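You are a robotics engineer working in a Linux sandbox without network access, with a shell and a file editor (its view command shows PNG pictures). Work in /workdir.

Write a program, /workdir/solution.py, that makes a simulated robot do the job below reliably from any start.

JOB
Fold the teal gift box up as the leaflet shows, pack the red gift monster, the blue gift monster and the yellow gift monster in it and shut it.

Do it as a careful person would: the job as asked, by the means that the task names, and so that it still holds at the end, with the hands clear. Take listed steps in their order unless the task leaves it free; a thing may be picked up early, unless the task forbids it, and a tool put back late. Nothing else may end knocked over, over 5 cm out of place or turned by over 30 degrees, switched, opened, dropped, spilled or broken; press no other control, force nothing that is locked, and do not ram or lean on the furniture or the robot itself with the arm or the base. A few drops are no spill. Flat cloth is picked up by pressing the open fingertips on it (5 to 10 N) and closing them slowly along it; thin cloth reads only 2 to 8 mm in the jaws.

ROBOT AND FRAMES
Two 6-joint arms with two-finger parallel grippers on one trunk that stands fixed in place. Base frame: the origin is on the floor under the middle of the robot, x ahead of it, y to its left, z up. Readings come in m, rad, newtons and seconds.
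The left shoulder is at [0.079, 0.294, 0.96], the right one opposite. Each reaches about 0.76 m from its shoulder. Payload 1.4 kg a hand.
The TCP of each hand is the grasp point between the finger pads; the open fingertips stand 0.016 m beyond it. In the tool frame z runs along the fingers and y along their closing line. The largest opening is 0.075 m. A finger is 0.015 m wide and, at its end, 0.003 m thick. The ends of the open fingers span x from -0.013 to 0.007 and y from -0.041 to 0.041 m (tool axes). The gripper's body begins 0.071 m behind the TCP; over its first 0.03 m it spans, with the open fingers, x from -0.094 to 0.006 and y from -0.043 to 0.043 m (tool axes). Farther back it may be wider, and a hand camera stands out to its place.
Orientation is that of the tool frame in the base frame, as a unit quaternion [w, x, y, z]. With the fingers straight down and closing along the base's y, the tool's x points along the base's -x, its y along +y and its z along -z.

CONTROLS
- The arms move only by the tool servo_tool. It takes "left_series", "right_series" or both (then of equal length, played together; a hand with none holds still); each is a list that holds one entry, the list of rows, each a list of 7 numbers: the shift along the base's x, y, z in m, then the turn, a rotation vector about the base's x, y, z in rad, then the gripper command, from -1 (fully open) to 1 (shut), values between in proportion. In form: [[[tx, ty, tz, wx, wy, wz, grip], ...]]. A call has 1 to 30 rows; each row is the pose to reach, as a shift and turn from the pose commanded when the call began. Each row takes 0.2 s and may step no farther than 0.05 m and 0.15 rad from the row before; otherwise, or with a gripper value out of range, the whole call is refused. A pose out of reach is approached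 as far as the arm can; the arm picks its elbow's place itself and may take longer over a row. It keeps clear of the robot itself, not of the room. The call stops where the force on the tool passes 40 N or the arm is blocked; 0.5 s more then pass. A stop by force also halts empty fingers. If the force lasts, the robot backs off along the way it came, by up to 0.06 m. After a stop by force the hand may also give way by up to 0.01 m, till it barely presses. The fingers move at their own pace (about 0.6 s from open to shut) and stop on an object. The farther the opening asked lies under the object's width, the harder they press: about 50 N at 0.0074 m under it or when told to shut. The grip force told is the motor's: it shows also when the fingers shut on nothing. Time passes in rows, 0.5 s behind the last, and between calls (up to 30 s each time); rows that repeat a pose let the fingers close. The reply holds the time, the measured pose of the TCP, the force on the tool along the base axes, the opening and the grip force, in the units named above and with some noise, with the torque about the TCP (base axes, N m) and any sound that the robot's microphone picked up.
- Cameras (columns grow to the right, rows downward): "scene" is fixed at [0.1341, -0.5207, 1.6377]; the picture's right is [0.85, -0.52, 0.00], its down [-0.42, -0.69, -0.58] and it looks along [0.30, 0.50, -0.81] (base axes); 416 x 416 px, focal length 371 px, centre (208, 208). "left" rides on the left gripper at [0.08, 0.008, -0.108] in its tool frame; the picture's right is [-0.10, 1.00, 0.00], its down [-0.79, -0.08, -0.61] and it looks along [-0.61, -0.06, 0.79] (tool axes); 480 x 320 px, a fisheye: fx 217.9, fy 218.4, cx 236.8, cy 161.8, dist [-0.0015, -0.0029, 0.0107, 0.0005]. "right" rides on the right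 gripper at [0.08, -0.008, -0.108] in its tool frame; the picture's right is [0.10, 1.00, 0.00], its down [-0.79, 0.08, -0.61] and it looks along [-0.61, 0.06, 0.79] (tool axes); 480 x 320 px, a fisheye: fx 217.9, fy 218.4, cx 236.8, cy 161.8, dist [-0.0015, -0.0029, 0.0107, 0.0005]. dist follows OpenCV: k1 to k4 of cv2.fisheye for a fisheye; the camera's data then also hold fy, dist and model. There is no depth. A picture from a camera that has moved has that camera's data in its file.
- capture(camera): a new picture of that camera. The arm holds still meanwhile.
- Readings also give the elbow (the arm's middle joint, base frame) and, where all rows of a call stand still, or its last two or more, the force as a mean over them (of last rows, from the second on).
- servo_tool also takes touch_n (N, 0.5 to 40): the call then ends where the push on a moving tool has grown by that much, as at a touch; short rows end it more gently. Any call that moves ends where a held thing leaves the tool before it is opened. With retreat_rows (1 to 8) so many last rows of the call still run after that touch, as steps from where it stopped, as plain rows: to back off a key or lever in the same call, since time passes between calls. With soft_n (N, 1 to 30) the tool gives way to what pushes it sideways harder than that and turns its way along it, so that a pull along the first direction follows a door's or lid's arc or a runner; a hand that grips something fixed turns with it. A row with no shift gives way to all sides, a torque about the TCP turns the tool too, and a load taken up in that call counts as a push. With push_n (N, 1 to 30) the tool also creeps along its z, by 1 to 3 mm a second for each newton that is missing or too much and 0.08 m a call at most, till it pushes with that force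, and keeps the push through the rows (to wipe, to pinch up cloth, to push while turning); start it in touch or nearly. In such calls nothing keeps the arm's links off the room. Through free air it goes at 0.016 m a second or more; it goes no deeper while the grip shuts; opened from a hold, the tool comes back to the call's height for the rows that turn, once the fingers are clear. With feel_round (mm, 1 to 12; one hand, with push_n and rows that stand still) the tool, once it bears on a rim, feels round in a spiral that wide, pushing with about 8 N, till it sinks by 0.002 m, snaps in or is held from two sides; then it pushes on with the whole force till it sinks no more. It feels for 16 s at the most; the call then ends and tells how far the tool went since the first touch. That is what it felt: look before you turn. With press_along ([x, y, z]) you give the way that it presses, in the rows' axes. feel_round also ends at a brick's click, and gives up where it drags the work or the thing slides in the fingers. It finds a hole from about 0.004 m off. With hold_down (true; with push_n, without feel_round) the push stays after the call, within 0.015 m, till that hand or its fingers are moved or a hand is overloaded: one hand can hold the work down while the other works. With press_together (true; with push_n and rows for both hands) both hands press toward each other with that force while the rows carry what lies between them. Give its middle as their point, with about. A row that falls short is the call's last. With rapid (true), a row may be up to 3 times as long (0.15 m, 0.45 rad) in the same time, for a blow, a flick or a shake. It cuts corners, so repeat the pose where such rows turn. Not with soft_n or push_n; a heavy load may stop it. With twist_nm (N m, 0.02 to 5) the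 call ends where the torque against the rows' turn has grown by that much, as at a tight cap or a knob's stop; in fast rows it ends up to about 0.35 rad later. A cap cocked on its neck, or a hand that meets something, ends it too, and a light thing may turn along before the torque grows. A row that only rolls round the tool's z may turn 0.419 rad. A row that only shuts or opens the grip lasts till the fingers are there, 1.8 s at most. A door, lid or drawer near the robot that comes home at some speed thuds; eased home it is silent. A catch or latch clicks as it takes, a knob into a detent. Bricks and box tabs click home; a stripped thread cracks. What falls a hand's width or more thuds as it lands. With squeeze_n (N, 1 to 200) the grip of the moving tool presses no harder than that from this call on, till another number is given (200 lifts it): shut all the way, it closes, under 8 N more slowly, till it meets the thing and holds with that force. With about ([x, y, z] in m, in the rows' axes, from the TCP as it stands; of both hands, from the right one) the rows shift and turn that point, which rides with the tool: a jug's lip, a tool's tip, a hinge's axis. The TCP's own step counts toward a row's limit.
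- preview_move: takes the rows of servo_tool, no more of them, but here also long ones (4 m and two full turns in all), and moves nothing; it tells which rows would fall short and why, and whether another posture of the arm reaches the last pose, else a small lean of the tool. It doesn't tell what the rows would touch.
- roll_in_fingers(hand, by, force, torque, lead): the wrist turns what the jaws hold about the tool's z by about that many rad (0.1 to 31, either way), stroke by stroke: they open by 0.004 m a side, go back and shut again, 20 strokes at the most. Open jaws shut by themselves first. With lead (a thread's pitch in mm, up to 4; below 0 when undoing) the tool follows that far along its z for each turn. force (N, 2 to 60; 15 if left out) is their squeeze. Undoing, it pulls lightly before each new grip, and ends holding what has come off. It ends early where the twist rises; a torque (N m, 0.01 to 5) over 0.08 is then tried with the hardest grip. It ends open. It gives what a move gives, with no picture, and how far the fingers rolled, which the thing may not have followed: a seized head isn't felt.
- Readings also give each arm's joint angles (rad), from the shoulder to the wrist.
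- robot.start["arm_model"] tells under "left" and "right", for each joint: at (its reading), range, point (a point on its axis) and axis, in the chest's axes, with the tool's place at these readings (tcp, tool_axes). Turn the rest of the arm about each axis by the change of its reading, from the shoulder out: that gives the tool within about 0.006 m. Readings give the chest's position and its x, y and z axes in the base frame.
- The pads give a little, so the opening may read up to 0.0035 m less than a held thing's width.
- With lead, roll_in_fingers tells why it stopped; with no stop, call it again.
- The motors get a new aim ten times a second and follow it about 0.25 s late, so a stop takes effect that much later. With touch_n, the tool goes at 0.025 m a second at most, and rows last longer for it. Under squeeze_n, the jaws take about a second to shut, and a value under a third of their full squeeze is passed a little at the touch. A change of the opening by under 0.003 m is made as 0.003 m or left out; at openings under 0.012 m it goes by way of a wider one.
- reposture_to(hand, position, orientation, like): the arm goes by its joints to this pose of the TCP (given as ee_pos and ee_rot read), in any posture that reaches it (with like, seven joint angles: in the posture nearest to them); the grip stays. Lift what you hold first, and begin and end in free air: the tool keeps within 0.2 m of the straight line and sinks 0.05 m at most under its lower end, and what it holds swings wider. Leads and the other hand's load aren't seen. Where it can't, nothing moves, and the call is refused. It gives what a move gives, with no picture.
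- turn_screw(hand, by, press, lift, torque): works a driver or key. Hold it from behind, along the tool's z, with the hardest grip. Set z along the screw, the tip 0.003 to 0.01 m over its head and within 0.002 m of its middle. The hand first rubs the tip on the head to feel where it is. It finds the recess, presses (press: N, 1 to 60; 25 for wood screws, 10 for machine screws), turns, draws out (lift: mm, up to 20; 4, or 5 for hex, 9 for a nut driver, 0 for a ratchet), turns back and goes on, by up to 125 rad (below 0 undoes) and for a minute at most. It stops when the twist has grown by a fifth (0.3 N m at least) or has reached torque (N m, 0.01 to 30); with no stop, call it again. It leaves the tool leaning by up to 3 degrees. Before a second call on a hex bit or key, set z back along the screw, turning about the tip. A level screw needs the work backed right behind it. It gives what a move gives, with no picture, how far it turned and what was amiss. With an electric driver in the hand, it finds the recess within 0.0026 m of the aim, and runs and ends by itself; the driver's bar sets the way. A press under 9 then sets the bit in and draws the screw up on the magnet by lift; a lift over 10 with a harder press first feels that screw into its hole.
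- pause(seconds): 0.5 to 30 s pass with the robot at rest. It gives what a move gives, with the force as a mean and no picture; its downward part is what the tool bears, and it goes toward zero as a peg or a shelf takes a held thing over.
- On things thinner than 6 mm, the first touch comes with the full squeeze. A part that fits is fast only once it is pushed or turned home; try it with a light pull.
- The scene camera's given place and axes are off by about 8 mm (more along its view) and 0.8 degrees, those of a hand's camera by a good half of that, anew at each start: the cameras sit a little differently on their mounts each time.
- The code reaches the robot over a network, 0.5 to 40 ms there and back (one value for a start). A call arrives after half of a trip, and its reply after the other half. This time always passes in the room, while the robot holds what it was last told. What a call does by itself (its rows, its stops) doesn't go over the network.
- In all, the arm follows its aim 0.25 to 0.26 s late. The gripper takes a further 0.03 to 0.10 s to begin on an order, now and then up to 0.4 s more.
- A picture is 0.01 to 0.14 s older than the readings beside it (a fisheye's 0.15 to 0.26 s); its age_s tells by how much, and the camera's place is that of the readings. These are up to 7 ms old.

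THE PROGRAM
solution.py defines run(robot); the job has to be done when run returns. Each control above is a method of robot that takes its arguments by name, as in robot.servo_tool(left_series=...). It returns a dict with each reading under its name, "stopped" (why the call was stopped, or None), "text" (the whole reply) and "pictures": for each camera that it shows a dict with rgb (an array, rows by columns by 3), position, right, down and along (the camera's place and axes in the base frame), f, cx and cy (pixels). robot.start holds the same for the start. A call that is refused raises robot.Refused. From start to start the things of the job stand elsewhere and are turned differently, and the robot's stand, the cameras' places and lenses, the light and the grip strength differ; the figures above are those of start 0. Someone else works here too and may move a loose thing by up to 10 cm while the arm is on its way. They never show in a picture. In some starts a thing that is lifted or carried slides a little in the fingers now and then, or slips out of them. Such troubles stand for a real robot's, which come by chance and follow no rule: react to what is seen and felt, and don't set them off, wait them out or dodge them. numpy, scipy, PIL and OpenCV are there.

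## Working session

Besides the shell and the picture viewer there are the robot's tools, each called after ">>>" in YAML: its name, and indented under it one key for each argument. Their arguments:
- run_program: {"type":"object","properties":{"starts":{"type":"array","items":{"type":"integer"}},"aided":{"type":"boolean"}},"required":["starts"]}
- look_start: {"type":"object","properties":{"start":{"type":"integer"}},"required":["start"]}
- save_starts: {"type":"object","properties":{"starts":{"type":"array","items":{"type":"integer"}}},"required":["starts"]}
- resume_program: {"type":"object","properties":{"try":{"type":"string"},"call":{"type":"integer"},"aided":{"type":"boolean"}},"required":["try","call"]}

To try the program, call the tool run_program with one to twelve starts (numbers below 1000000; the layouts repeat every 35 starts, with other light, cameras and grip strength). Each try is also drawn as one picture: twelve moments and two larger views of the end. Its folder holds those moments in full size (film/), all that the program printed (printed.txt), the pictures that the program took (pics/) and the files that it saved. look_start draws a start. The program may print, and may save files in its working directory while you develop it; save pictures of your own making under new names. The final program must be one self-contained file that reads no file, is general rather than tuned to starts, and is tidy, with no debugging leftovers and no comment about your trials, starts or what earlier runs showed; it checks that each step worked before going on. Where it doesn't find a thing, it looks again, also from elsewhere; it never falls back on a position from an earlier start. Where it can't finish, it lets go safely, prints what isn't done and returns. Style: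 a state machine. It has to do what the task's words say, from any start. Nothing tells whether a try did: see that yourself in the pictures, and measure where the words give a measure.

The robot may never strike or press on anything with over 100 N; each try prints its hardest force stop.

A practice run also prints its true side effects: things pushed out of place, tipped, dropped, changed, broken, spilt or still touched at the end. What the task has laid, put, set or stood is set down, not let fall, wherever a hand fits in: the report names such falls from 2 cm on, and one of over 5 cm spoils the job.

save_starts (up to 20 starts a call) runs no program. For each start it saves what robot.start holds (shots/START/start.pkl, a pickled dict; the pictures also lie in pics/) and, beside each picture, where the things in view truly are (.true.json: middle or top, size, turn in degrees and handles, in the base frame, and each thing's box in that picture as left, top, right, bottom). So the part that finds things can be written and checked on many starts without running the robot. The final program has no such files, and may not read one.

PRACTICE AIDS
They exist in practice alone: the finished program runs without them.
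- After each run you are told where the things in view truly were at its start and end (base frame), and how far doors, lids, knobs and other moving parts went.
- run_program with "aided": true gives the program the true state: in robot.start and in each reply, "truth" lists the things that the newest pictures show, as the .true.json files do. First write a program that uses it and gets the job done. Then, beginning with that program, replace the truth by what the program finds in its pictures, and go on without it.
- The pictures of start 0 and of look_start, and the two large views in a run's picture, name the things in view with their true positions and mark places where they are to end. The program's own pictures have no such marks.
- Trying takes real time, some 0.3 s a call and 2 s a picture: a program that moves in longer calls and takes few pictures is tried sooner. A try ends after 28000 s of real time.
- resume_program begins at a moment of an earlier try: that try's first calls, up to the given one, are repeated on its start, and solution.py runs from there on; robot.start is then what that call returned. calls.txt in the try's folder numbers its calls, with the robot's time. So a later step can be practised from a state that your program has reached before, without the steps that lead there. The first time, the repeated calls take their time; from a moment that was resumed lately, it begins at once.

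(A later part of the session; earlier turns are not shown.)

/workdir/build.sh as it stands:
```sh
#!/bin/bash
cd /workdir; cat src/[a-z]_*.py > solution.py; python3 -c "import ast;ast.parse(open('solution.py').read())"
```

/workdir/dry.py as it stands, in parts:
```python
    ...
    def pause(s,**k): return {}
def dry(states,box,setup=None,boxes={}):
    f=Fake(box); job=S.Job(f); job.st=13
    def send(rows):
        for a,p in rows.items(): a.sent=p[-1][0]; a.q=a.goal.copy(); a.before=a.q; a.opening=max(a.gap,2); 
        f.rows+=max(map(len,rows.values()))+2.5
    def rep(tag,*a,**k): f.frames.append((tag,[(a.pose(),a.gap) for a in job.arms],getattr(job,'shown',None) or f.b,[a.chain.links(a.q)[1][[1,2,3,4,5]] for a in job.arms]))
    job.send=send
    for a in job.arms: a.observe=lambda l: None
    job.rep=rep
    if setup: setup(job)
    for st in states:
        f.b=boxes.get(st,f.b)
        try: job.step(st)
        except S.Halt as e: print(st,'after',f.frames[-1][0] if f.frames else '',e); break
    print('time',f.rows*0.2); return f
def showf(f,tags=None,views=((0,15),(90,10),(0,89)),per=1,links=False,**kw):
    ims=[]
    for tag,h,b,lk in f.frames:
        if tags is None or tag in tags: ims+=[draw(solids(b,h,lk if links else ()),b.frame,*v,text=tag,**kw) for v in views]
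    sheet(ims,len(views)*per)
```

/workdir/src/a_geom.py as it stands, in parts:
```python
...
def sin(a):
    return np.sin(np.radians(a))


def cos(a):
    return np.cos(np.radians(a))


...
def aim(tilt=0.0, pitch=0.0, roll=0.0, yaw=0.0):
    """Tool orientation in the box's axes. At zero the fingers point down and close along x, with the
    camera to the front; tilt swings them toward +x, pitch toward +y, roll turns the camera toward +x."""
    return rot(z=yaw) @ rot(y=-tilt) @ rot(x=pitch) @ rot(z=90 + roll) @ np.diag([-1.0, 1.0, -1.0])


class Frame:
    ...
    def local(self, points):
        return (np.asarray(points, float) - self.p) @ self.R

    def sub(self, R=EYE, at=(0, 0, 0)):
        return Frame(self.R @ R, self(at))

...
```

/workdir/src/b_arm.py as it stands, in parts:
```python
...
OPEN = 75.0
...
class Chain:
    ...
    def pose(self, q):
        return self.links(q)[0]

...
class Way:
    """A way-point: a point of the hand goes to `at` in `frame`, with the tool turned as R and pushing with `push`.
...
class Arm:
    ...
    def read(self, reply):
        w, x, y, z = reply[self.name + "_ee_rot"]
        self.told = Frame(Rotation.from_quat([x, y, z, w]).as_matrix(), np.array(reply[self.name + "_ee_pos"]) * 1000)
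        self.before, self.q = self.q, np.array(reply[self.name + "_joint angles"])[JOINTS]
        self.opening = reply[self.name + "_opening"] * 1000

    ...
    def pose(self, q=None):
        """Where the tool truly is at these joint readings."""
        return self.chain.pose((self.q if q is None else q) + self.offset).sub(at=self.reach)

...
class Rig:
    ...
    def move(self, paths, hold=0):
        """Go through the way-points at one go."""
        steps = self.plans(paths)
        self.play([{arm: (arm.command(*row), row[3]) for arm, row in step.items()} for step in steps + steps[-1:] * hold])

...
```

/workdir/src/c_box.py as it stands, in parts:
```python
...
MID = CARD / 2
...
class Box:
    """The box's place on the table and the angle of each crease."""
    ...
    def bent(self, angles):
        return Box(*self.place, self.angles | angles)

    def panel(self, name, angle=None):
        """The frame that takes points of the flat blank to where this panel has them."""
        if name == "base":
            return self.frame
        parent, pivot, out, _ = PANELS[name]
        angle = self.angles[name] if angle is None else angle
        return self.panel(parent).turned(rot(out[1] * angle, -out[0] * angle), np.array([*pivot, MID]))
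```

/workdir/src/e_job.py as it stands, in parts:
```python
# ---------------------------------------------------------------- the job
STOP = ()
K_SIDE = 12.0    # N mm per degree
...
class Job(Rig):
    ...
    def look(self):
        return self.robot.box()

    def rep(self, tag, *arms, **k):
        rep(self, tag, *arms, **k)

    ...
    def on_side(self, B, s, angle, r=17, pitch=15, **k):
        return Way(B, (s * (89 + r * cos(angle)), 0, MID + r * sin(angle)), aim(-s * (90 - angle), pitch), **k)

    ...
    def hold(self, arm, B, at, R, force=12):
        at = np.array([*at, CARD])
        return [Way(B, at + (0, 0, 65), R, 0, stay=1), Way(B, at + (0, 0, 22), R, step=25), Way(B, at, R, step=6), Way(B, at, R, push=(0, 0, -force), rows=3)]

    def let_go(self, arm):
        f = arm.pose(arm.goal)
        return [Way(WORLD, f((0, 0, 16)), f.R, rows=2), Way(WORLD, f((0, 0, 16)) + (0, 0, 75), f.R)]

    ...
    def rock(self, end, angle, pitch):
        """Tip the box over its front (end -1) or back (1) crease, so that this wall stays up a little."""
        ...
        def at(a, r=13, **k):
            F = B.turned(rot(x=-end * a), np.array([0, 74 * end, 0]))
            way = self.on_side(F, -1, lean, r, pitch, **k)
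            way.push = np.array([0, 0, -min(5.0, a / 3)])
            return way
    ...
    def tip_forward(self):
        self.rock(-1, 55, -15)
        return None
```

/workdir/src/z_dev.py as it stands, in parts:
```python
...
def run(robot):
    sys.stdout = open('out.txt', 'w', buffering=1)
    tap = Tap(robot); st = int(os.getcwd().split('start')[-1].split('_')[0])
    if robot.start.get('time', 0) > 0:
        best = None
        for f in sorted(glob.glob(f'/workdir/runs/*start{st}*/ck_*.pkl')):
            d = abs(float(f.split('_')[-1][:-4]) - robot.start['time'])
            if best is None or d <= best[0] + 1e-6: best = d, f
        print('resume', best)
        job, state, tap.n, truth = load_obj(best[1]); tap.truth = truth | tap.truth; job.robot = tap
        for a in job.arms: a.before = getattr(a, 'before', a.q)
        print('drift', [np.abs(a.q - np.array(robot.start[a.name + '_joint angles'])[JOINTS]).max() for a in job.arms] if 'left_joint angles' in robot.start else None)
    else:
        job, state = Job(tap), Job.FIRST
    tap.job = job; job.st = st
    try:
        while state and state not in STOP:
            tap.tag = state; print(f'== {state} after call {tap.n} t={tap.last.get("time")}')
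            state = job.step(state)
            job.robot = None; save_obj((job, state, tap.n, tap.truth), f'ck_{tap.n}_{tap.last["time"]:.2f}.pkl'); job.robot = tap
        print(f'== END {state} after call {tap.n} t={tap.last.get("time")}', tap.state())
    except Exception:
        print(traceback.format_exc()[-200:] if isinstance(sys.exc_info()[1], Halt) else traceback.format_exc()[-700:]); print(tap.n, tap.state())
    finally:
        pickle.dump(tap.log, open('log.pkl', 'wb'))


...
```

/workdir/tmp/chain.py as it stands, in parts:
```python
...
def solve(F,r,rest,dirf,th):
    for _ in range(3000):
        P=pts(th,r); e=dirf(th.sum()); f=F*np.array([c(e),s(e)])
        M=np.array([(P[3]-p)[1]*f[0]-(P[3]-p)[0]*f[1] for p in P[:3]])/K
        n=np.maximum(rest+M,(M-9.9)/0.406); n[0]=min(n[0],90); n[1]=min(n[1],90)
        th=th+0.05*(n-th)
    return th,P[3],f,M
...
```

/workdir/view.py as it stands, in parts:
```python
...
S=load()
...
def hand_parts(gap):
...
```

```bash
cd /workdir && python3 - <<'E'
s=open('src/e_job.py').read()
s=s.replace('''        self.rock(-1, 55, -15)
        return None
''','''        self.rock(-1, 55, -15)
        return "front_wall"

    def front_wall(self):
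        L, R = self.arms
        box = self.look()
        B, start = box.frame, box.angles["front wall"]

        def at(wall, top, inner, gap, push=(0, 0), off=(0, 0, 0), pitch=0, **k):
            F = box.bent({"front wall": wall, "wall top": top, "inner wall": inner}).panel("inner wall")
            total = wall + top + inner
            edge = B.local(F((-10, -176, 0))) + (0, -5, -11)
            face = B.local(F((-10, -167, 0))) + (0, np.interp(total, (150, 210), (-2.5, 0)), 0)
            p = edge + (face - edge) * np.clip((total - 85) / 30, 0, 1)
            return Way(B, p + off, aim(12, pitch, -90), gap, 1, (0, *push), **k)
        self.move({R: self.hold(R, B, (25, 35), aim(-38, 15, 30)), L: [at(start, 0, 0, 0, off=(0, -5, 50), stay=1), at(start, 0, 0, 0, off=(0, -5, 0), step=15)]})
        self.rep("ready", L, R)
        self.move({L: [at(start, 0, 0, 0, (1, 0), rows=2), at(30, 4, 4, 0, (1.2, 0)), at(38, 8, 7, 0, (1.3, 0)), at(46, 11, 10, 0, (1.5, 0)),
                       at(55, 14, 12, 0, (1.8, 0)), at(65, 18, 15, 15, (2, 0)), at(76, 24, 19, 40, (2.4, -0.5)), at(88, 30, 25, 65, (2.7, -1.2))]})
        self.rep("up", L, R)
        self.move({L: [at(90, 42, 34, 75, (2.5, -2.7)), at(88, 55, 45, 75, (1.8, -3.9)), at(82, 68, 56, 75, (1, -5)), at(74, 78, 66, 65, (0.4, -5.8))]})
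        self.rep("over", L, R)
        self.move({L: [at(80, 82, 70, 35, (0, -5), rows=2), at(88, 86, 78, 20, (0, -3), rows=2)]})
        self.rep("down", L, R)
        self.move({L: [at(90, 90, 90, 5, (0, -2), (0, -2, 0), rows=3)]}, hold=2)
        self.rep("pinched", L, R)
        self.move({L: [at(90, 90, 90, 40, off=(0, 15, 0), stay=2), at(90, 90, 90, 40, off=(0, 15, 70))]})
        self.rep("off", L, R)
        self.move({R: self.let_go(R)})
        return None
''')
s=s.replace('''            way = self.on_side(F, -1, lean, r, pitch, **k)''','''            way = self.on_side(F.sub(at=(0, -15, 0)), -1, lean, r, pitch, **k)''')
open('src/e_job.py','w').write(s)
s=open('dry.py').read()
s=s.replace('''def dry(''','''from scipy.optimize import nnls
def hdist(A,B):
    c=A.mean(0); A=A-c; B=B-c; w=1e4
    M=np.vstack([np.c_[A.T,-B.T],np.r_[np.full(len(A),w),np.zeros(len(B))],np.r_[np.zeros(len(A)),np.full(len(B),w)]])
    return nnls(M,np.r_[0,0,0,w,w],maxiter=2000)[1]
def hands_dist(h):
    P=[[F(p) for p in hand_parts(g)] for F,g in h]
    return min((round(hdist(a,b)),i,j) for i,a in enumerate(P[0]) for j,b in enumerate(P[1]))
def dry(''')
s=s.replace('''    job.send=send
''','''    job.send=send
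    play=job.play; f.close=[]
    def plans(paths,old=job.plans):
        st=old(paths)
        for step in st:
            h=[(a.pose(step[a][0]),step[a][3]) if a in step else (a.pose(a.goal),a.gap) for a in job.arms]
            f.close.append((*hands_dist(h),f.frames[-1][0] if f.frames else ''))
        return st
    job.plans=plans
''').replace("print('time',f.rows*0.2)","print('time',round(f.rows*0.2),'closest',min(f.close,default=None))")
open('dry.py','w').write(s)
E
sh build.sh; cat > tmp/t.py <<'E'
import sys; sys.path.insert(0,'/workdir')
from dry import *
for x,y in ((390,140),(430,220),(409,145)):
    b=S.Box(x,y,-84,{'front wall':21,'left side':70,'right side':70,'left front ear':93,'right front ear':93,'left back ear':93,'right back ear':93})
    f=dry(['front_wall'],b)
showf(f,['ready','over'],views=((0,10),(90,10)),per=1,scale=0.8,size=(400,240))
E
python3 tmp/t.py
```

```text
front_wall after  the left hand would meet the trunk at [210. 134. 781.]
time 0 closest None
time 15 closest (13, 4, 4, 'off')
front_wall after  the left hand would meet the trunk at [229. 139. 781.]
time 0 closest NoneTraceback (most recent call last):
  File "/workdir/tmp/t.py", line 6, in <module>
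    showf(f,['ready','over'],views=((0,10),(90,10)),per=1,scale=0.8,size=(400,240))
    ~~~~~^^^^^^^^^^^^^^^^^^^^^^^^^^^^^^^^^^^^^^^^^^^^^^^^^^^^^^^^^^^^^^^^^^^^^^^^^^
  File "/workdir/dry.py", line 45, in showf
    sheet(ims,len(views)*per)
    ~~~~~^^^^^^^^^^^^^^^^^^^^
  File "/workdir/view.py", line 47, in sheet
    cv2.imwrite(path,np.vstack([np.hstack(ims[i:i+n]) for i in range(0,len(ims),n)])[...,::-1])
                     ~~~~~~~~~^^^^^^^^^^^^^^^^^^^^^^^^^^^^^^^^^^^^^^^^^^^^^^^^^^^^^^
    return _nx.concatenate(arrs, 0, dtype=dtype, casting=casting)
           ~~~~~~~~~~~~~~~^^^^^^^^^^^^^^^^^^^^^^^^^^^^^^^^^^^^^^^
ValueError: need at least one array to concatenate
```

```bash
cd /workdir && python3 - <<'E'
s=open('src/e_job.py').read()
a=s.index("        def at(wall, top, inner, gap"); b=s.index('        self.rep("up", L, R)')
s=s[:a]+'''        def at(wall, top, inner, gap, push=(0, 0), off=(0, 0, 0), finger=1, pitch=0, **k):
            F = box.bent({"front wall": wall, "wall top": top, "inner wall": inner}).panel("inner wall")
            total = wall + top + inner
            edge = B.local(F((-10, -176, 0))) + (0, -2.5 - 2.5 * finger, -12)
            face = B.local(F((-10, -166, 0))) + (0, np.interp(total, (150, 210), (-2.5, 0)) * (finger > 0), 0)
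            p = edge + (face - edge) * np.clip((total - 85) / 30, 0, 1)
            return Way(B, p + off, aim(15, pitch, -90), gap, finger, (0, *push), **k)
        self.move({R: self.hold(R, B, (25, 35), aim(-38, 15, 40)),
                   L: [at(start, 0, 0, 60, (0, 0), (0, -7, 50), -1, stay=1), at(start, 0, 0, 60, (0, 0), (0, -7, 0), -1, step=15)]})
        self.rep("ready", L, R)
        rise = [(start, 0, 0, 60, (1, 0)), (30, 4, 4, 60, (1.2, 0)), (38, 8, 7, 60, (1.3, 0)), (46, 11, 10, 60, (1.5, 0)), (55, 14, 12, 60, (1.8, 0)),
                (65, 18, 15, 50, (2, 0)), (76, 24, 19, 40, (2.4, -0.5)), (88, 30, 25, 40, (2.7, -1.2))]
        self.move({L: [at(*row, finger=-1) for row in rise]})
        self.rep("first", L, R)
        self.move({L: [at(70, 22, 17, 40, (1.2, 0), finger=-1), at(55, 14, 10, 40, (0.5, 0), finger=-1), at(44, 8, 5, 40, (0, 0), (0, -8, 0), -1),
                       at(44, 8, 5, 40, (0, 0), (0, -8, 35), -1, stay=1), at(44, 8, 5, 0, (0, 0), (0, -8, 35), stay=1), at(44, 8, 5, 0, (0, 0), (0, -8, 0), step=15)]})
        self.rep("second", L, R)
        self.move({L: [at(44, 8, 5, 0, (0.5, 0)), at(55, 14, 10, 0, (1, 0)), at(65, 18, 15, 15, (1.6, 0)), at(76, 24, 19, 40, (2.2, -0.5)), at(88, 30, 25, 65, (2.7, -1.2))]})
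'''+s[b:]
open('src/e_job.py','w').write(s)
E
sh build.sh; python3 tmp/t.py
```

```text
time 18 closest (16, 1, 4, 'ready')
time 20 closest (16, 1, 4, 'ready')
time 18 closest (16, 1, 4, 'ready')
```

View /workdir/tmp/a.png

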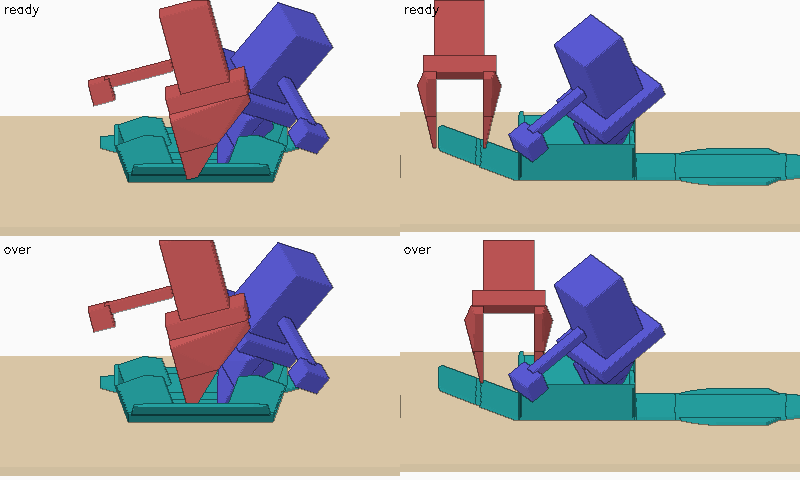

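>>> resume_program:
  try: "032_start13"
  call: 57
  aided: true

```text
start 13: the program ran to its end; ended at 131 s after 0 calls; force stops 0; side effects: none; picture: runs/033_start13/film.png
truly, at the start (base frame, m): teal gift box middle [0.441, 0.059, 0.741], turned -70.0 degrees; gift monster middle [0.573, -0.158, 0.76], turned -166.0 degrees; teal gift box inside top [0.442, 0.059, 0.743], turned -70.0 degrees; gift monster middle [0.593, -0.237, 0.759], turned -166.0 degrees; gift monster middle [0.613, -0.314, 0.76], turned -166.0 degrees; teal gift box inner wall middle [0.296, 0.005, 0.741], turned to -0.0 degrees (shut 90.0, open 0.0); teal gift box wall top middle [0.322, 0.015, 0.741], turned to -0.0 degrees (shut 90.0, open 0.0); teal gift box left front ear middle [0.308, 0.131, 0.741], turned to -0.0 degrees (shut 90.0, open 0.0); teal gift box front wall middle [0.348, 0.025, 0.741], turned to -0.0 degrees (shut 90.0, open 0.0); teal gift box right front ear middle [0.386, -0.082, 0.741], turned to -0.0 degrees (shut 90.0, open 0.0); teal gift box left side middle [0.401, 0.165, 0.741], turned to 0.0 degrees (shut 90.0, open 0.0); teal gift box right side middle [0.48, -0.048, 0.741], turned to 0.0 degrees (shut 90.0, open 0.0); gift tray middle [0.593, -0.236, 0.745], turned -166.0 degrees; teal gift box left back ear middle [0.494, 0.199, 0.741], turned to 0.0 degrees (shut 90.0, open 0.0); teal gift box back wall middle [0.533, 0.093, 0.741], turned to -0.0 degrees (shut 90.0, open 0.0); teal gift box right back ear middle [0.572, -0.014, 0.741], turned to 0.0 degrees (shut 90.0, open 0.0)
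truly, at the end (base frame, m): teal gift box middle [0.409, 0.145, 0.741], turned -84.0 degrees; gift monster middle [0.573, -0.158, 0.76], turned -166.0 degrees; teal gift box inside top [0.411, 0.145, 0.743], turned -84.0 degrees; gift monster middle [0.593, -0.237, 0.759], turned -166.0 degrees; gift monster middle [0.613, -0.314, 0.76], turned -166.0 degrees; teal gift box left side middle [0.399, 0.241, 0.765], turned to 71.6 degrees (shut 90.0, open 0.0); teal gift box left back ear middle [0.474, 0.223, 0.773], turned to 84.5 degrees (shut 90.0, open 0.0); teal gift box left front ear middle [0.333, 0.206, 0.774], turned to 92.5 degrees (shut 90.0, open 0.0); teal gift box right front ear middle [0.347, 0.069, 0.774], turned to 92.3 degrees (shut 90.0, open 0.0); teal gift box right side middle [0.419, 0.049, 0.765], turned to 71.9 degrees (shut 90.0, open 0.0); teal gift box back wall middle [0.507, 0.155, 0.742], turned to 0.0 degrees (shut 90.0, open 0.0); teal gift box front wall middle [0.312, 0.134, 0.75], turned to 21.3 degrees (shut 90.0, open 0.0); teal gift box wall top middle [0.286, 0.132, 0.761], turned to -0.0 degrees (shut 90.0, open 0.0); teal gift box right back ear middle [0.486, 0.082, 0.773], turned to 91.4 degrees (shut 90.0, open 0.0); teal gift box inner wall middle [0.261, 0.129, 0.771], turned to -0.0 degrees (shut 90.0, open 0.0); teal gift box left lid wing middle [0.592, 0.268, 0.742], turned to 0.1 degrees (shut 90.0, open 0.0)
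truly, parts that move: teal gift box inner wall turns from 90 (shut) to 0 (open) degrees: -0 at the start, -0 to -0 on the way, -0 at the end; teal gift box wall top turns from 90 (shut) to 0 (open) degrees: -0 at the start, -0 to -0 on the way, -0 at the end; teal gift box left front ear turns from 90 (shut) to 0 (open) degrees: -0 at the start, -0 to 93.7 on the way, 92.5 at the end; teal gift box front wall turns from 90 (shut) to 0 (open) degrees: -0 at the start, -0 to 49.5 on the way, 21.3 at the end; teal gift box right front ear turns from 90 (shut) to 0 (open) degrees: -0 at the start, -6 to 172 on the way, 92.3 at the end; teal gift box left side turns from 90 (shut) to 0 (open) degrees: 0 at the start, 0 to 71.6 on the way, 71.6 at the end; teal gift box right side turns from 90 (shut) to 0 (open) degrees: 0 at the start, 0 to 88 on the way, 71.9 at the end; teal gift box left back ear turns from 90 (shut) to 0 (open) degrees: 0 at the start, 0 to 91.5 on the way, 84.5 at the end
```

```bash
cd /workdir && cat runs/$(ls runs | tail -1)/out.txt
```

```text
resume (0.0, '/workdir/runs/032_start13/ck_57_130.90.pkl')
drift [np.float64(0.0), np.float64(0.0)]
== END None after call 57 t=130.9 box [409 145 741] -84 t0? FW=21? LS=72? LFE=92? LBE=84? RS=72? RFE=92? RBE=91?
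```

```bash
cd /workdir && sed -i 's/^STOP = ()/STOP = ()\nNEXT = "front_wall"/' src/e_job.py && sed -i 's/job.robot = tap\n//; s/        for a in job.arms: a.before = getattr/        state = NEXT or state\n        for a in job.arms: a.before = getattr/' src/z_dev.py && sh build.sh && grep -n NEXT solution.py
```

```text
361:NEXT = "front_wall"
646:        state = NEXT or state
```

>>> resume_program:
  try: "032_start13"
  call: 57
  aided: true

```text
start 13: the program ran to its end; ended at 150 s after 9 calls; force stops 0; side effects: none; picture: runs/034_start13/film.png
truly, at the start (base frame, m): teal gift box middle [0.441, 0.059, 0.741], turned -70.0 degrees; gift monster middle [0.573, -0.158, 0.76], turned -166.0 degrees; teal gift box inside top [0.442, 0.059, 0.743], turned -70.0 degrees; gift monster middle [0.593, -0.237, 0.759], turned -166.0 degrees; gift monster middle [0.613, -0.314, 0.76], turned -166.0 degrees; teal gift box inner wall middle [0.296, 0.005, 0.741], turned to -0.0 degrees (shut 90.0, open 0.0); teal gift box wall top middle [0.322, 0.015, 0.741], turned to -0.0 degrees (shut 90.0, open 0.0); teal gift box left front ear middle [0.308, 0.131, 0.741], turned to -0.0 degrees (shut 90.0, open 0.0); teal gift box front wall middle [0.348, 0.025, 0.741], turned to -0.0 degrees (shut 90.0, open 0.0); teal gift box right front ear middle [0.386, -0.082, 0.741], turned to -0.0 degrees (shut 90.0, open 0.0); teal gift box left side middle [0.401, 0.165, 0.741], turned to 0.0 degrees (shut 90.0, open 0.0); teal gift box right side middle [0.48, -0.048, 0.741], turned to 0.0 degrees (shut 90.0, open 0.0); gift tray middle [0.593, -0.236, 0.745], turned -166.0 degrees; teal gift box left back ear middle [0.494, 0.199, 0.741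], turned to 0.0 degrees (shut 90.0, open 0.0); teal gift box back wall middle [0.533, 0.093, 0.741], turned to -0.0 degrees (shut 90.0, open 0.0); teal gift box right back ear middle [0.572, -0.014, 0.741], turned to 0.0 degrees (shut 90.0, open 0.0)
truly, at the end (base frame, m): teal gift box middle [0.41, 0.147, 0.741], turned -84.0 degrees; teal gift box inside top [0.412, 0.147, 0.743], turned -84.0 degrees; gift monster middle [0.613, -0.314, 0.76], turned -166.0 degrees; teal gift box inner wall middle [0.331, 0.139, 0.802], turned to 1.6 degrees (shut 90.0, open 0.0); teal gift box wall top middle [0.311, 0.137, 0.784], turned to 82.0 degrees (shut 90.0, open 0.0); teal gift box front wall middle [0.322, 0.138, 0.762], turned to 54.8 degrees (shut 90.0, open 0.0); teal gift box left front ear middle [0.335, 0.212, 0.776], turned to 96.7 degrees (shut 90.0, open 0.0); teal gift box right back ear middle [0.487, 0.081, 0.775], turned to 91.4 degrees (shut 90.0, open 0.0); teal gift box right front ear middle [0.351, 0.068, 0.776], turned to 96.7 degrees (shut 90.0, open 0.0); teal gift box right side middle [0.42, 0.049, 0.764], turned to 65.7 degrees (shut 90.0, open 0.0); teal gift box back wall middle [0.508, 0.158, 0.742], turned to 0.1 degrees (shut 90.0, open 0.0); teal gift box left back ear middle [0.475, 0.229, 0.775], turned to 84.5 degrees (shut 90.0, open 0.0); teal gift box left side middle [0.399, 0.246, 0.764], turned to 65.7 degrees (shut 90.0, open 0.0); teal gift box lid middle [0.601, 0.168, 0.742], turned to -0.1 degrees (shut 90.0, open 0.0); teal gift box right lid wing middle [0.615, 0.065, 0.742], turned to 1.3 degrees (shut 90.0, open 0.0); teal gift box left lid wing middle [0.593, 0.27, 0.742], turned to 0.1 degrees (shut 90.0, open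 0.0)
truly, parts that move: teal gift box inner wall turns from 90 (shut) to 0 (open) degrees: -0 at the start, -0 to 11.1 on the way, 1.6 at the end; teal gift box wall top turns from 90 (shut) to 0 (open) degrees: -0 at the start, -0 to 148.4 on the way, 82 at the end; teal gift box left front ear turns from 90 (shut) to 0 (open) degrees: -0 at the start, -0 to 170.2 on the way, 96.7 at the end; teal gift box front wall turns from 90 (shut) to 0 (open) degrees: -0 at the start, -0 to 106.1 on the way, 54.8 at the end; teal gift box right front ear turns from 90 (shut) to 0 (open) degrees: -0 at the start, -0 to 170.2 on the way, 96.7 at the end; teal gift box left side turns from 90 (shut) to 0 (open) degrees: 0 at the start, 0 to 71.6 on the way, 65.7 at the end; teal gift box right side turns from 90 (shut) to 0 (open) degrees: 0 at the start, 0 to 71.9 on the way, 65.7 at the end; teal gift box left back ear turns from 90 (shut) to 0 (open) degrees: 0 at the start, 0 to 84.5 on the way, 84.5 at the end
```

```bash
cd /workdir && cat runs/$(ls runs | tail -1)/out.txt
```

```text
resume (0.0, '/workdir/runs/032_start13/ck_57_130.90.pkl')
drift [np.float64(0.0), np.float64(0.0)]
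== front_wall after call 57 t=130.9
 58 ready: L tip(-14 -152 24) err(-6 -4 -1) F(1 0 0) g61.1 R tip(28 29 3) err(1 -4 -0) F(-1 1 -14) g0.0 | box [410 147 741] -84 t0 FW=20 LS=72 LFE=92 LBE=84 RS=72 RFE=92 RBE=91
 59 first: L tip(-10 -26 81) err(-1 0 1) F(1 4 -4) g40.6 R tip(27 29 3) err(1 -4 -0) F(-1 1 -14) g0.0 | box [410 147 741] -84 t0 FW=100 WT=14 IW=11 LS=70 LFE=128 LBE=84 RS=71 RFE=130 RBE=91
 60 second: L tip(-12 -158 66) err(-4 -3 -1) F(0 0 -1) g0.0 R tip(27 30 3) err(1 -4 0) F(-2 1 -15) g0.0 | box [410 147 741] -84 t0 FW=47 LS=69 LFE=94 LBE=84 RS=70 RFE=94 RBE=91
 61 up: L tip(-8 -79 81) err(0 2 2) F(0 3 -2) g65.3 R tip(27 29 3) err(1 -4 -0) F(-2 1 -15) g0.0 | box [410 147 741] -84 t0 FW=103 WT=13 IW=10 LS=67 LFE=135 LBE=84 RS=69 RFE=139 RBE=91
 62 over: L tip(-6 -72 31) err(2 14 -0) F(-0 -3 -3) g64.7 R tip(27 30 3) err(1 -3 0) F(-2 1 -16) g0.0 | box [410 147 741] -84 t0 FW=106 WT=103 IW=10 LS=67 LFE=170 LBE=84 RS=67 RFE=170 RBE=91
 63 down: L tip(-5 -65 21) err(3 2 3) F(0 -0 -5) g22.8 R tip(27 30 3) err(1 -3 0) F(-2 1 -16) g0.0 | box [410 147 741] -84 t0 FW=86 WT=143 IW=6 LS=67 LFE=166 LBE=84 RS=66 RFE=166 RBE=91
 64 pinched: L tip(-5 -67 20) err(3 4 5) F(1 0 -6) g21.8 R tip(27 30 3) err(1 -3 -1) F(-2 1 -16) g0.0 | box [410 147 741] -84 t0 FW=86 WT=148 LS=66 LFE=166 LBE=84 RS=66 RFE=166 RBE=91
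 65 off: L tip(-2 -65 89) err(5 7 4) F(-0 -1 -2) g39.9 R tip(28 30 3) err(1 -3 -0) F(-2 2 -17) g0.0 | box [410 147 741] -84 t0 FW=55 WT=84 LS=66 LFE=102 LBE=84 RS=66 RFE=102 RBE=91
== END None after call 66 t=149.6 box [410 147 741] -84 t0 FW=55 WT=82 LS=66 LFE=97 LBE=84 RS=66 RFE=97 RBE=91
```

```bash
cd /workdir && python3 - <<'E'
s=open('src/e_job.py').read()
a=s.index("        def at(wall, top, inner, gap"); b=s.index('        self.move({R: self.let_go(R)})\n        return None')
s=s[:a]+'''        def inner(wall, top, fold):
            return box.bent({"front wall": wall, "wall top": top, "inner wall": fold}).panel("inner wall")

        def lift(wall, force, gap=OPEN, off=(0, 0, 0), **k):
            curl = 2 * force
            return Way(B, B.local(inner(wall, curl, curl)((-10, -176, 0))) + (0, 0, -20) + off, aim(15, 0, -90), gap, -1, (0, force, 0), **k)

        def bend(wall, top, pitch, force, gap=0, r=26, **k):
            return Way(B, B.local(inner(wall, top, 90 - pitch - wall - top)((-10, -130 - r, MID))), aim(15, pitch, -90), gap,
                       push=(0, -force * sin(wall), -force * cos(wall)), **k)

        def over(wall, top, fold, gap, force=0, off=(0, 0, 0), **k):
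            F, total = inner(wall, top, fold), wall + top + fold
            edge = B.local(F((-10, -176, 0))) + (0, -5, -11)
            face = B.local(F((-10, -166, 0))) + (0, np.interp(total, (150, 210), (-2.5, 0)), 0)
            p = edge + (face - edge) * np.clip((total - 85) / 30, 0, 1)
            return Way(B, p + off, aim(15, 0, -90), gap, 1, (0, force * sin(min(total, 190)), force * cos(total)), **k)
        self.move({R: self.hold(R, B, (25, 35), aim(-38, 15, 40)), L: [lift(start, 0, off=(0, -7, 50), stay=1), lift(start, 0, off=(0, -7, 0), step=15)]})
        self.rep("ready", L, R)
        self.move({L: [lift(start, 0.5), lift(30, 1), lift(40, 1.1), lift(50, 1.3), lift(60, 1.5), lift(70, 1.7, 50), lift(80, 1.9, 25), lift(82, 2, 0, stay=2)]})
        self.rep("first", L, R)
        self.move({L: [bend(72, 10, -5, 2), bend(60, 15, -10, 4), bend(48, 10, -14, 3.5), bend(35, 8, -15, 3.5, stay=1)]})
        self.rep("bent", L, R)
        self.move({L: [bend(40, 3, 0, 1), bend(41, 0, 15, 0, 30, stay=1), bend(41, 0, 15, 0, 30, 62, stay=1),
                       over(41, 0, 27, 0, 0, (0, -10, 25), stay=1), over(41, 0, 27, 0, 0, (0, -10, 0), step=15)]})
        self.rep("second", L, R)
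        self.move({L: [over(41, 0, 27, 0), over(58, 2, 36, 0, 1.1), over(74, 4, 45, 20, 2.2), over(83, 6, 56, 50, 3.4), over(85, 8, 70, 75, 4.7)]})
        self.rep("up", L, R)
        self.move({L: [over(84, 9, 90, 75, 5.7), over(78, 10, 110, 75, 6.8), over(72, 10, 128, 65, 7.6)]})
        self.rep("over", L, R)
        self.move({L: [over(80, 12, 138, 40, 6, rows=2), over(88, 30, 135, 22, 4, rows=2)]})
        self.rep("down", L, R)
        self.move({L: [over(90, 70, 110, 3, 0, (0, -3, 0), rows=3)]}, hold=2)
        self.rep("pinched", L, R)
        self.move({L: [over(90, 90, 90, 40, off=(0, 15, 10), stay=2), over(90, 90, 90, 40, off=(0, 15, 70))]})
        self.rep("off", L, R)
'''+s[b:]
open('src/e_job.py','w').write(s)
E
sh build.sh; python3 tmp/t.py
```

```text
time 21 closest (17, 1, 4, 'off')
time 22 closest (17, 1, 4, 'off')
time 21 closest (17, 1, 4, 'off')
```

>>> resume_program:
  try: "032_start13"
  call: 57
  aided: true

```text
start 13: the program ran to its end; ended at 152 s after 10 calls; force stops 0; side effects: gift pack inner is still touched; picture: runs/035_start13/film.png
truly, at the start (base frame, m): teal gift box middle [0.441, 0.059, 0.741], turned -70.0 degrees; gift monster middle [0.573, -0.158, 0.76], turned -166.0 degrees; teal gift box inside top [0.442, 0.059, 0.743], turned -70.0 degrees; gift monster middle [0.593, -0.237, 0.759], turned -166.0 degrees; gift monster middle [0.613, -0.314, 0.76], turned -166.0 degrees; teal gift box inner wall middle [0.296, 0.005, 0.741], turned to -0.0 degrees (shut 90.0, open 0.0); teal gift box wall top middle [0.322, 0.015, 0.741], turned to -0.0 degrees (shut 90.0, open 0.0); teal gift box left front ear middle [0.308, 0.131, 0.741], turned to -0.0 degrees (shut 90.0, open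 0.0); teal gift box front wall middle [0.348, 0.025, 0.741], turned to -0.0 degrees (shut 90.0, open 0.0); teal gift box right front ear middle [0.386, -0.082, 0.741], turned to -0.0 degrees (shut 90.0, open 0.0); teal gift box left side middle [0.401, 0.165, 0.741], turned to 0.0 degrees (shut 90.0, open 0.0); teal gift box right side middle [0.48, -0.048, 0.741], turned to 0.0 degrees (shut 90.0, open 0.0); gift tray middle [0.593, -0.236, 0.745], turned -166.0 degrees; teal gift box left back ear middle [0.494, 0.199, 0.741], turned to 0.0 degrees (shut 90.0, open 0.0); teal gift box back wall middle [0.533, 0.093, 0.741], turned to -0.0 degrees (shut 90.0, open 0.0); teal gift box right back ear middle [0.572, -0.014, 0.741], turned to 0.0 degrees (shut 90.0, open 0.0)
truly, at the end (base frame, m): teal gift box middle [0.413, 0.143, 0.741], turned -84.0 degrees; teal gift box inside top [0.414, 0.143, 0.743], turned -84.0 degrees; gift monster middle [0.613, -0.314, 0.76], turned -166.0 degrees; teal gift box inner wall middle [0.318, 0.133, 0.814], turned to 36.3 degrees (shut 90.0, open 0.0); teal gift box wall top middle [0.313, 0.132, 0.787], turned to 6.5 degrees (shut 90.0, open 0.0); teal gift box front wall middle [0.327, 0.134, 0.763], turned to 60.2 degrees (shut 90.0, open 0.0); teal gift box left front ear middle [0.337, 0.202, 0.773], turned to 93.7 degrees (shut 90.0, open 0.0); teal gift box right back ear middle [0.49, 0.082, 0.772], turned to 91.4 degrees (shut 90.0, open 0.0); teal gift box right front ear middle [0.351, 0.069, 0.773], turned to 93.6 degrees (shut 90.0, open 0.0); teal gift box right side middle [0.423, 0.048, 0.765], turned to 75.5 degrees (shut 90.0, open 0.0); teal gift box left back ear middle [0.478, 0.219, 0.772], turned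 to 84.5 degrees (shut 90.0, open 0.0); teal gift box back wall middle [0.511, 0.154, 0.742], turned to 0.0 degrees (shut 90.0, open 0.0); teal gift box left side middle [0.402, 0.238, 0.765], turned to 75.4 degrees (shut 90.0, open 0.0); teal gift box lid middle [0.604, 0.164, 0.742], turned to -0.0 degrees (shut 90.0, open 0.0); teal gift box right lid wing middle [0.618, 0.061, 0.742], turned to 1.3 degrees (shut 90.0, open 0.0); teal gift box left lid wing middle [0.596, 0.266, 0.742], turned to 0.1 degrees (shut 90.0, open 0.0)
truly, parts that move: teal gift box inner wall turns from 90 (shut) to 0 (open) degrees: -0 at the start, -0 to 65.9 on the way, 36.3 at the end; teal gift box wall top turns from 90 (shut) to 0 (open) degrees: -0 at the start, -0 to 19 on the way, 6.5 at the end; teal gift box left front ear turns from 90 (shut) to 0 (open) degrees: -0 at the start, -0 to 107.2 on the way, 93.7 at the end; teal gift box front wall turns from 90 (shut) to 0 (open) degrees: -0 at the start, -0 to 93.9 on the way, 60.2 at the end; teal gift box right front ear turns from 90 (shut) to 0 (open) degrees: -0 at the start, -0 to 108.4 on the way, 93.6 at the end; teal gift box left side turns from 90 (shut) to 0 (open) degrees: 0 at the start, 0 to 77.8 on the way, 75.4 at the end; teal gift box right side turns from 90 (shut) to 0 (open) degrees: 0 at the start, 0 to 77.7 on the way, 75.5 at the end; teal gift box left back ear turns from 90 (shut) to 0 (open) degrees: 0 at the start, 0 to 84.5 on the way, 84.5 at the end
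```

```bash
cd /workdir && cat runs/$(ls runs | tail -1)/out.txt
```

```text
resume (0.0, '/workdir/runs/032_start13/ck_57_130.90.pkl')
drift [np.float64(0.0), np.float64(0.0)]
== front_wall after call 57 t=130.9
 58 ready: L tip(-26 -143 16) err(-6 -5 -1) F(1 0 -0) g74.9 R tip(23 30 3) err(2 -5 -0) F(-1 1 -15) g0.0 | box [409 140 741] -82 t0 FW=16 LS=75 LFE=84 LBE=84 RS=72 RFE=92 RBE=91
 59 first: L tip(-15 -80 81) err(1 3 -2) F(-0 2 1) g2.0 R tip(23 30 3) err(2 -4 -0) F(-2 1 -16) g0.0 | box [410 141 741] -83 t0 FW=83 WT=4 IW=3 LS=75 LFE=88 LBE=84 RS=72 RFE=92 RBE=91
 60 bent: L tip(-14 -116 58) err(1 -2 -2) F(-1 -2 -4) g2.3 R tip(23 30 3) err(1 -4 -0) F(-2 1 -16) g0.0 | box [410 142 741] -83 t0 FW=35 WT=15 IW=54 LS=75 LFE=88 LBE=84 RS=72 RFE=92 RBE=91
 61 second: L tip(-17 -157 68) err(-5 -6 -2) F(0 0 0) g0.0 R tip(23 29 3) err(0 -4 0) F(-2 2 -17) g0.0 | box [410 143 741] -84 t0 FW=40 WT=2 IW=27 LS=75 LFE=88 LBE=84 RS=72 RFE=92 RBE=91
 62 up: L tip(-11 -79 71) err(2 5 1) F(0 0 -5) g74.9 R tip(23 29 2) err(1 -5 -1) F(-2 2 -17) g0.0 | box [410 143 741] -84 t0 FW=93 WT=12 IW=57 LS=75 LFE=101 LBE=84 RS=74 RFE=103 RBE=91
 63 over: L tip(-11 -78 58) err(1 13 20) F(3 -0 -23) g64.7 R tip(24 30 3) err(1 -4 -1) F(-2 2 -17) g0.0 | box [410 143 741] -84 t0 FW=94 WT=12 IW=65 LS=76 LFE=103 LBE=84 RS=75 RFE=105 RBE=91
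 64 down: L tip(-10 -54 56) err(2 18 33) F(5 3 -27) g21.5 R tip(23 30 3) err(1 -4 -0) F(-2 2 -17) g0.0 | box [410 143 741] -84 t0 FW=94 WT=15 IW=66 LS=77 LFE=105 LBE=84 RS=77 RFE=107 RBE=91
 65 pinched: L tip(-9 -55 55) err(3 16 38) F(5 5 -31) g4.6 R tip(23 30 3) err(1 -4 -0) F(-2 2 -17) g0.0 | box [410 143 741] -84 t0 FW=94 WT=19 IW=65 LS=78 LFE=107 LBE=84 RS=78 RFE=108 RBE=91
 66 off: L tip(-13 -69 84) err(-1 2 -1) F(-0 -0 1) g39.6 R tip(23 30 3) err(1 -4 -0) F(-2 2 -18) g0.0 | box [410 143 741] -84 t0 FW=65 WT=7 IW=37 LS=75 LFE=94 LBE=84 RS=76 RFE=94 RBE=91
== END None after call 67 t=151.6 box [413 143 741] -84 t0 FW=60 WT=6 IW=36 LS=75 LFE=94 LBE=84 RS=76 RFE=94 RBE=91
```

```bash
cd /workdir && python3 - <<'E'
s=open('src/e_job.py').read()
a=s.index("        def over(wall, top, fold"); b=s.index('        self.move({R: self.hold(R, B, (25, 35)')
s=s[:a]+'''        def over(wall, top, fold, gap, moments=(0, 0), off=(0, 0, 0), **k):
            F, total = inner(wall, top, fold), wall + top + fold
            edge = B.local(F((-10, -176, 0))) + (0, -5, -11)
            face = B.local(F((-10, -166, 0))) + (0, np.interp(total, (150, 210), (-2.5, 0)), 0)
            p = edge + (face - edge) * np.clip((total - 85) / 30, 0, 1)
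            levers = B.local(F((0, -168, 0))) - [(0, -74, MID), B.local(F((0, -130, MID)))]
            push = np.linalg.solve(levers[:, :0:-1] * (1, -1), moments)
            return Way(B, p + off, aim(15, 0, -90), gap, 1, (0, *push), **k)
'''+s[b:]
s=s.replace("L: [lift(start, 0, off=(0, -7, 50), stay=1),","L: [Way(B, (-90, -60, 110), aim(15, 0, -45)), lift(start, 0, off=(0, -7, 80), stay=1),")
a=s.index('        self.move({L: [bend(40, 3, 0, 1)'); b=s.index('        self.move({L: [over(90, 70, 110')
s=s[:a]+'''        self.move({L: [bend(40, 3, 0, 1), bend(41, 0, 15, 0, 30, stay=1), bend(41, 0, 15, 0, 30, 62, stay=1),
                       over(41, 0, 27, 0, off=(0, -10, 25), stay=1), over(41, 0, 27, 0, off=(0, -10, 0), step=15)]})
        self.rep("second", L, R)
        self.move({L: [over(41, 2, 27, 0), over(54, 4, 35, 0, (60, 40)), over(65, 7, 45, 20, (110, 100)), over(72, 10, 56, 50, (140, 170)), over(77, 12, 70, 75, (160, 190))]})
        self.rep("up", L, R)
        self.move({L: [over(80, 12, 85, 75, (175, 200)), over(81, 12, 100, 75, (175, 240))]})
        self.rep("level", L, R)
        self.move({L: [over(80, 12, 115, 75, (150, 270)), over(76, 12, 130, 65, (120, 280))]})
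        self.rep("over", L, R)
        self.move({L: [over(80, 15, 138, 40, (50, 220), rows=2), over(88, 30, 135, 22, (0, 120), rows=2)]})
        self.rep("down", L, R)
'''+s[b:]
s=s.replace("over(90, 70, 110, 3, 0, (0, -3, 0), rows=3)","over(90, 70, 110, 3, off=(0, -3, 0), rows=3)")
open('src/e_job.py','w').write(s)
E
sh build.sh; python3 tmp/t.py
```

```text
time 22 closest (17, 1, 4, 'off')
time 22 closest (17, 1, 4, 'off')
time 22 closest (17, 1, 4, 'off')
```

>>> resume_program:
  try: "032_start13"
  call: 57
  aided: true

```text
start 13: the program ran to its end; ended at 153 s after 11 calls; force stops 0; side effects: gift pack inner is still touched; picture: runs/036_start13/film.png
truly, at the start (base frame, m): teal gift box middle [0.441, 0.059, 0.741], turned -70.0 degrees; gift monster middle [0.573, -0.158, 0.76], turned -166.0 degrees; teal gift box inside top [0.442, 0.059, 0.743], turned -70.0 degrees; gift monster middle [0.593, -0.237, 0.759], turned -166.0 degrees; gift monster middle [0.613, -0.314, 0.76], turned -166.0 degrees; teal gift box inner wall middle [0.296, 0.005, 0.741], turned to -0.0 degrees (shut 90.0, open 0.0); teal gift box wall top middle [0.322, 0.015, 0.741], turned to -0.0 degrees (shut 90.0, open 0.0); teal gift box left front ear middle [0.308, 0.131, 0.741], turned to -0.0 degrees (shut 90.0, open 0.0); teal gift box front wall middle [0.348, 0.025, 0.741], turned to -0.0 degrees (shut 90.0, open 0.0); teal gift box right front ear middle [0.386, -0.082, 0.741], turned to -0.0 degrees (shut 90.0, open 0.0); teal gift box left side middle [0.401, 0.165, 0.741], turned to 0.0 degrees (shut 90.0, open 0.0); teal gift box right side middle [0.48, -0.048, 0.741], turned to 0.0 degrees (shut 90.0, open 0.0); gift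 tray middle [0.593, -0.236, 0.745], turned -166.0 degrees; teal gift box left back ear middle [0.494, 0.199, 0.741], turned to 0.0 degrees (shut 90.0, open 0.0); teal gift box back wall middle [0.533, 0.093, 0.741], turned to -0.0 degrees (shut 90.0, open 0.0); teal gift box right back ear middle [0.572, -0.014, 0.741], turned to 0.0 degrees (shut 90.0, open 0.0)
truly, at the end (base frame, m): teal gift box middle [0.41, 0.149, 0.741], turned -84.0 degrees; teal gift box inside top [0.412, 0.149, 0.743], turned -84.0 degrees; gift monster middle [0.613, -0.314, 0.76], turned -166.0 degrees; teal gift box inner wall middle [0.35, 0.143, 0.811], turned to 47.8 degrees (shut 90.0, open 0.0); teal gift box wall top middle [0.33, 0.141, 0.793], turned to 16.0 degrees (shut 90.0, open 0.0); teal gift box front wall middle [0.333, 0.141, 0.766], turned to 81.2 degrees (shut 90.0, open 0.0); teal gift box left front ear middle [0.335, 0.211, 0.774], turned to 93.7 degrees (shut 90.0, open 0.0); teal gift box right back ear middle [0.487, 0.086, 0.773], turned to 91.4 degrees (shut 90.0, open 0.0); teal gift box right front ear middle [0.349, 0.073, 0.774], turned to 93.6 degrees (shut 90.0, open 0.0); teal gift box right side middle [0.42, 0.052, 0.765], turned to 71.7 degrees (shut 90.0, open 0.0); teal gift box back wall middle [0.509, 0.159, 0.742], turned to 0.1 degrees (shut 90.0, open 0.0); teal gift box left back ear middle [0.476, 0.227, 0.773], turned to 84.5 degrees (shut 90.0, open 0.0); teal gift box left side middle [0.401, 0.245, 0.765], turned to 71.5 degrees (shut 90.0, open 0.0); teal gift box lid middle [0.602, 0.168, 0.742], turned to -0.1 degrees (shut 90.0, open 0.0); teal gift box right lid wing middle [0.615, 0.066, 0.742], turned to 1.3 degrees (shut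 90.0, open 0.0); teal gift box left lid wing middle [0.594, 0.271, 0.742], turned to 0.1 degrees (shut 90.0, open 0.0)
truly, parts that move: teal gift box inner wall turns from 90 (shut) to 0 (open) degrees: -0 at the start, -0 to 71 on the way, 47.8 at the end; teal gift box wall top turns from 90 (shut) to 0 (open) degrees: -0 at the start, -0 to 30.3 on the way, 16 at the end; teal gift box left front ear turns from 90 (shut) to 0 (open) degrees: -0 at the start, -0 to 136.7 on the way, 93.7 at the end; teal gift box front wall turns from 90 (shut) to 0 (open) degrees: -0 at the start, -0 to 98.9 on the way, 81.2 at the end; teal gift box right front ear turns from 90 (shut) to 0 (open) degrees: -0 at the start, -0 to 142.6 on the way, 93.6 at the end; teal gift box left side turns from 90 (shut) to 0 (open) degrees: 0 at the start, 0 to 78.7 on the way, 71.5 at the end; teal gift box right side turns from 90 (shut) to 0 (open) degrees: 0 at the start, 0 to 78.5 on the way, 71.7 at the end; teal gift box left back ear turns from 90 (shut) to 0 (open) degrees: 0 at the start, 0 to 84.5 on the way, 84.5 at the end
```

```bash
cd /workdir && cat runs/$(ls runs | tail -1)/out.txt
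```

```text
resume (0.0, '/workdir/runs/032_start13/ck_57_130.90.pkl')
drift [np.float64(0.0), np.float64(0.0)]
== front_wall after call 57 t=130.9
 58 ready: L tip(-12 -146 17) err(-5 -6 0) F(1 1 -2) g74.6 R tip(29 29 3) err(1 -4 -0) F(-2 1 -15) g0.0 | box [410 148 741] -84 t0 FW=17 LS=72 LFE=92 LBE=84 RS=72 RFE=92 RBE=91
 59 first: L tip(-7 -84 86) err(0 1 3) F(0 3 -4) g2.0 R tip(29 28 3) err(1 -5 -1) F(-2 1 -16) g0.0 | box [410 148 741] -84 t0 FW=77 WT=7 IW=6 LS=72 LFE=92 LBE=84 RS=72 RFE=92 RBE=91
 60 bent: L tip(-7 -116 60) err(0 -2 0) F(-0 -2 -6) g2.3 R tip(29 29 3) err(2 -4 -0) F(-2 2 -16) g0.0 | box [410 148 741] -84 t0 FW=31 WT=15 IW=58 LS=72 LFE=92 LBE=84 RS=72 RFE=92 RBE=91
 61 second: L tip(-12 -156 67) err(-5 -4 -2) F(0 0 1) g0.0 R tip(28 28 3) err(1 -5 -0) F(-2 2 -17) g0.0 | box [410 148 741] -84 t0 FW=35 WT=3 IW=30 LS=72 LFE=92 LBE=84 RS=72 RFE=92 RBE=91
 62 up: L tip(-10 -96 68) err(-3 -3 -2) F(0 -0 -4) g74.9 R tip(28 28 3) err(1 -5 -0) F(-2 2 -17) g0.0 | box [410 148 741] -84 t0 FW=78 WT=14 IW=71 LS=72 LFE=92 LBE=84 RS=72 RFE=92 RBE=91
 63 level: L tip(-9 -79 58) err(-2 6 8) F(2 -1 -12) g74.9 R tip(28 28 3) err(1 -5 -0) F(-2 2 -17) g0.0 | box [410 148 741] -84 t0 FW=96 WT=14 IW=70 LS=77 LFE=119 LBE=84 RS=77 RFE=118 RBE=91
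 64 over: L tip(-10 -79 51) err(-2 11 16) F(3 -1 -22) g64.7 R tip(28 28 2) err(1 -5 -1) F(-2 2 -17) g0.0 | box [410 148 741] -84 t0 FW=95 WT=17 IW=69 LS=78 LFE=120 LBE=84 RS=78 RFE=119 RBE=91
 65 down: L tip(-9 -59 52) err(-2 13 29) F(5 1 -28) g24.8 R tip(29 28 2) err(1 -5 -1) F(-3 2 -18) g0.0 | box [410 148 741] -84 t0 FW=95 WT=16 IW=71 LS=79 LFE=120 LBE=84 RS=78 RFE=124 RBE=91
 66 pinched: L tip(-6 -59 53) err(2 12 36) F(5 5 -30) g3.3 R tip(29 28 2) err(1 -5 -1) F(-3 2 -18) g0.0 | box [410 148 741] -84 t0 FW=99 WT=30 IW=50 LS=76 LFE=137 LBE=84 RS=76 RFE=143 RBE=91
 67 off: L tip(-2 -65 85) err(5 7 0) F(-1 -1 1) g40.3 R tip(28 29 3) err(1 -4 -0) F(-3 2 -18) g0.0 | box [410 148 741] -84 t0 FW=83 WT=16 IW=48 LS=72 LFE=96 LBE=84 RS=72 RFE=96 RBE=91
== END None after call 68 t=153.5 box [410 149 741] -84 t0 FW=81 WT=16 IW=48 LS=72 LFE=94 LBE=84 RS=72 RFE=94 RBE=91
```

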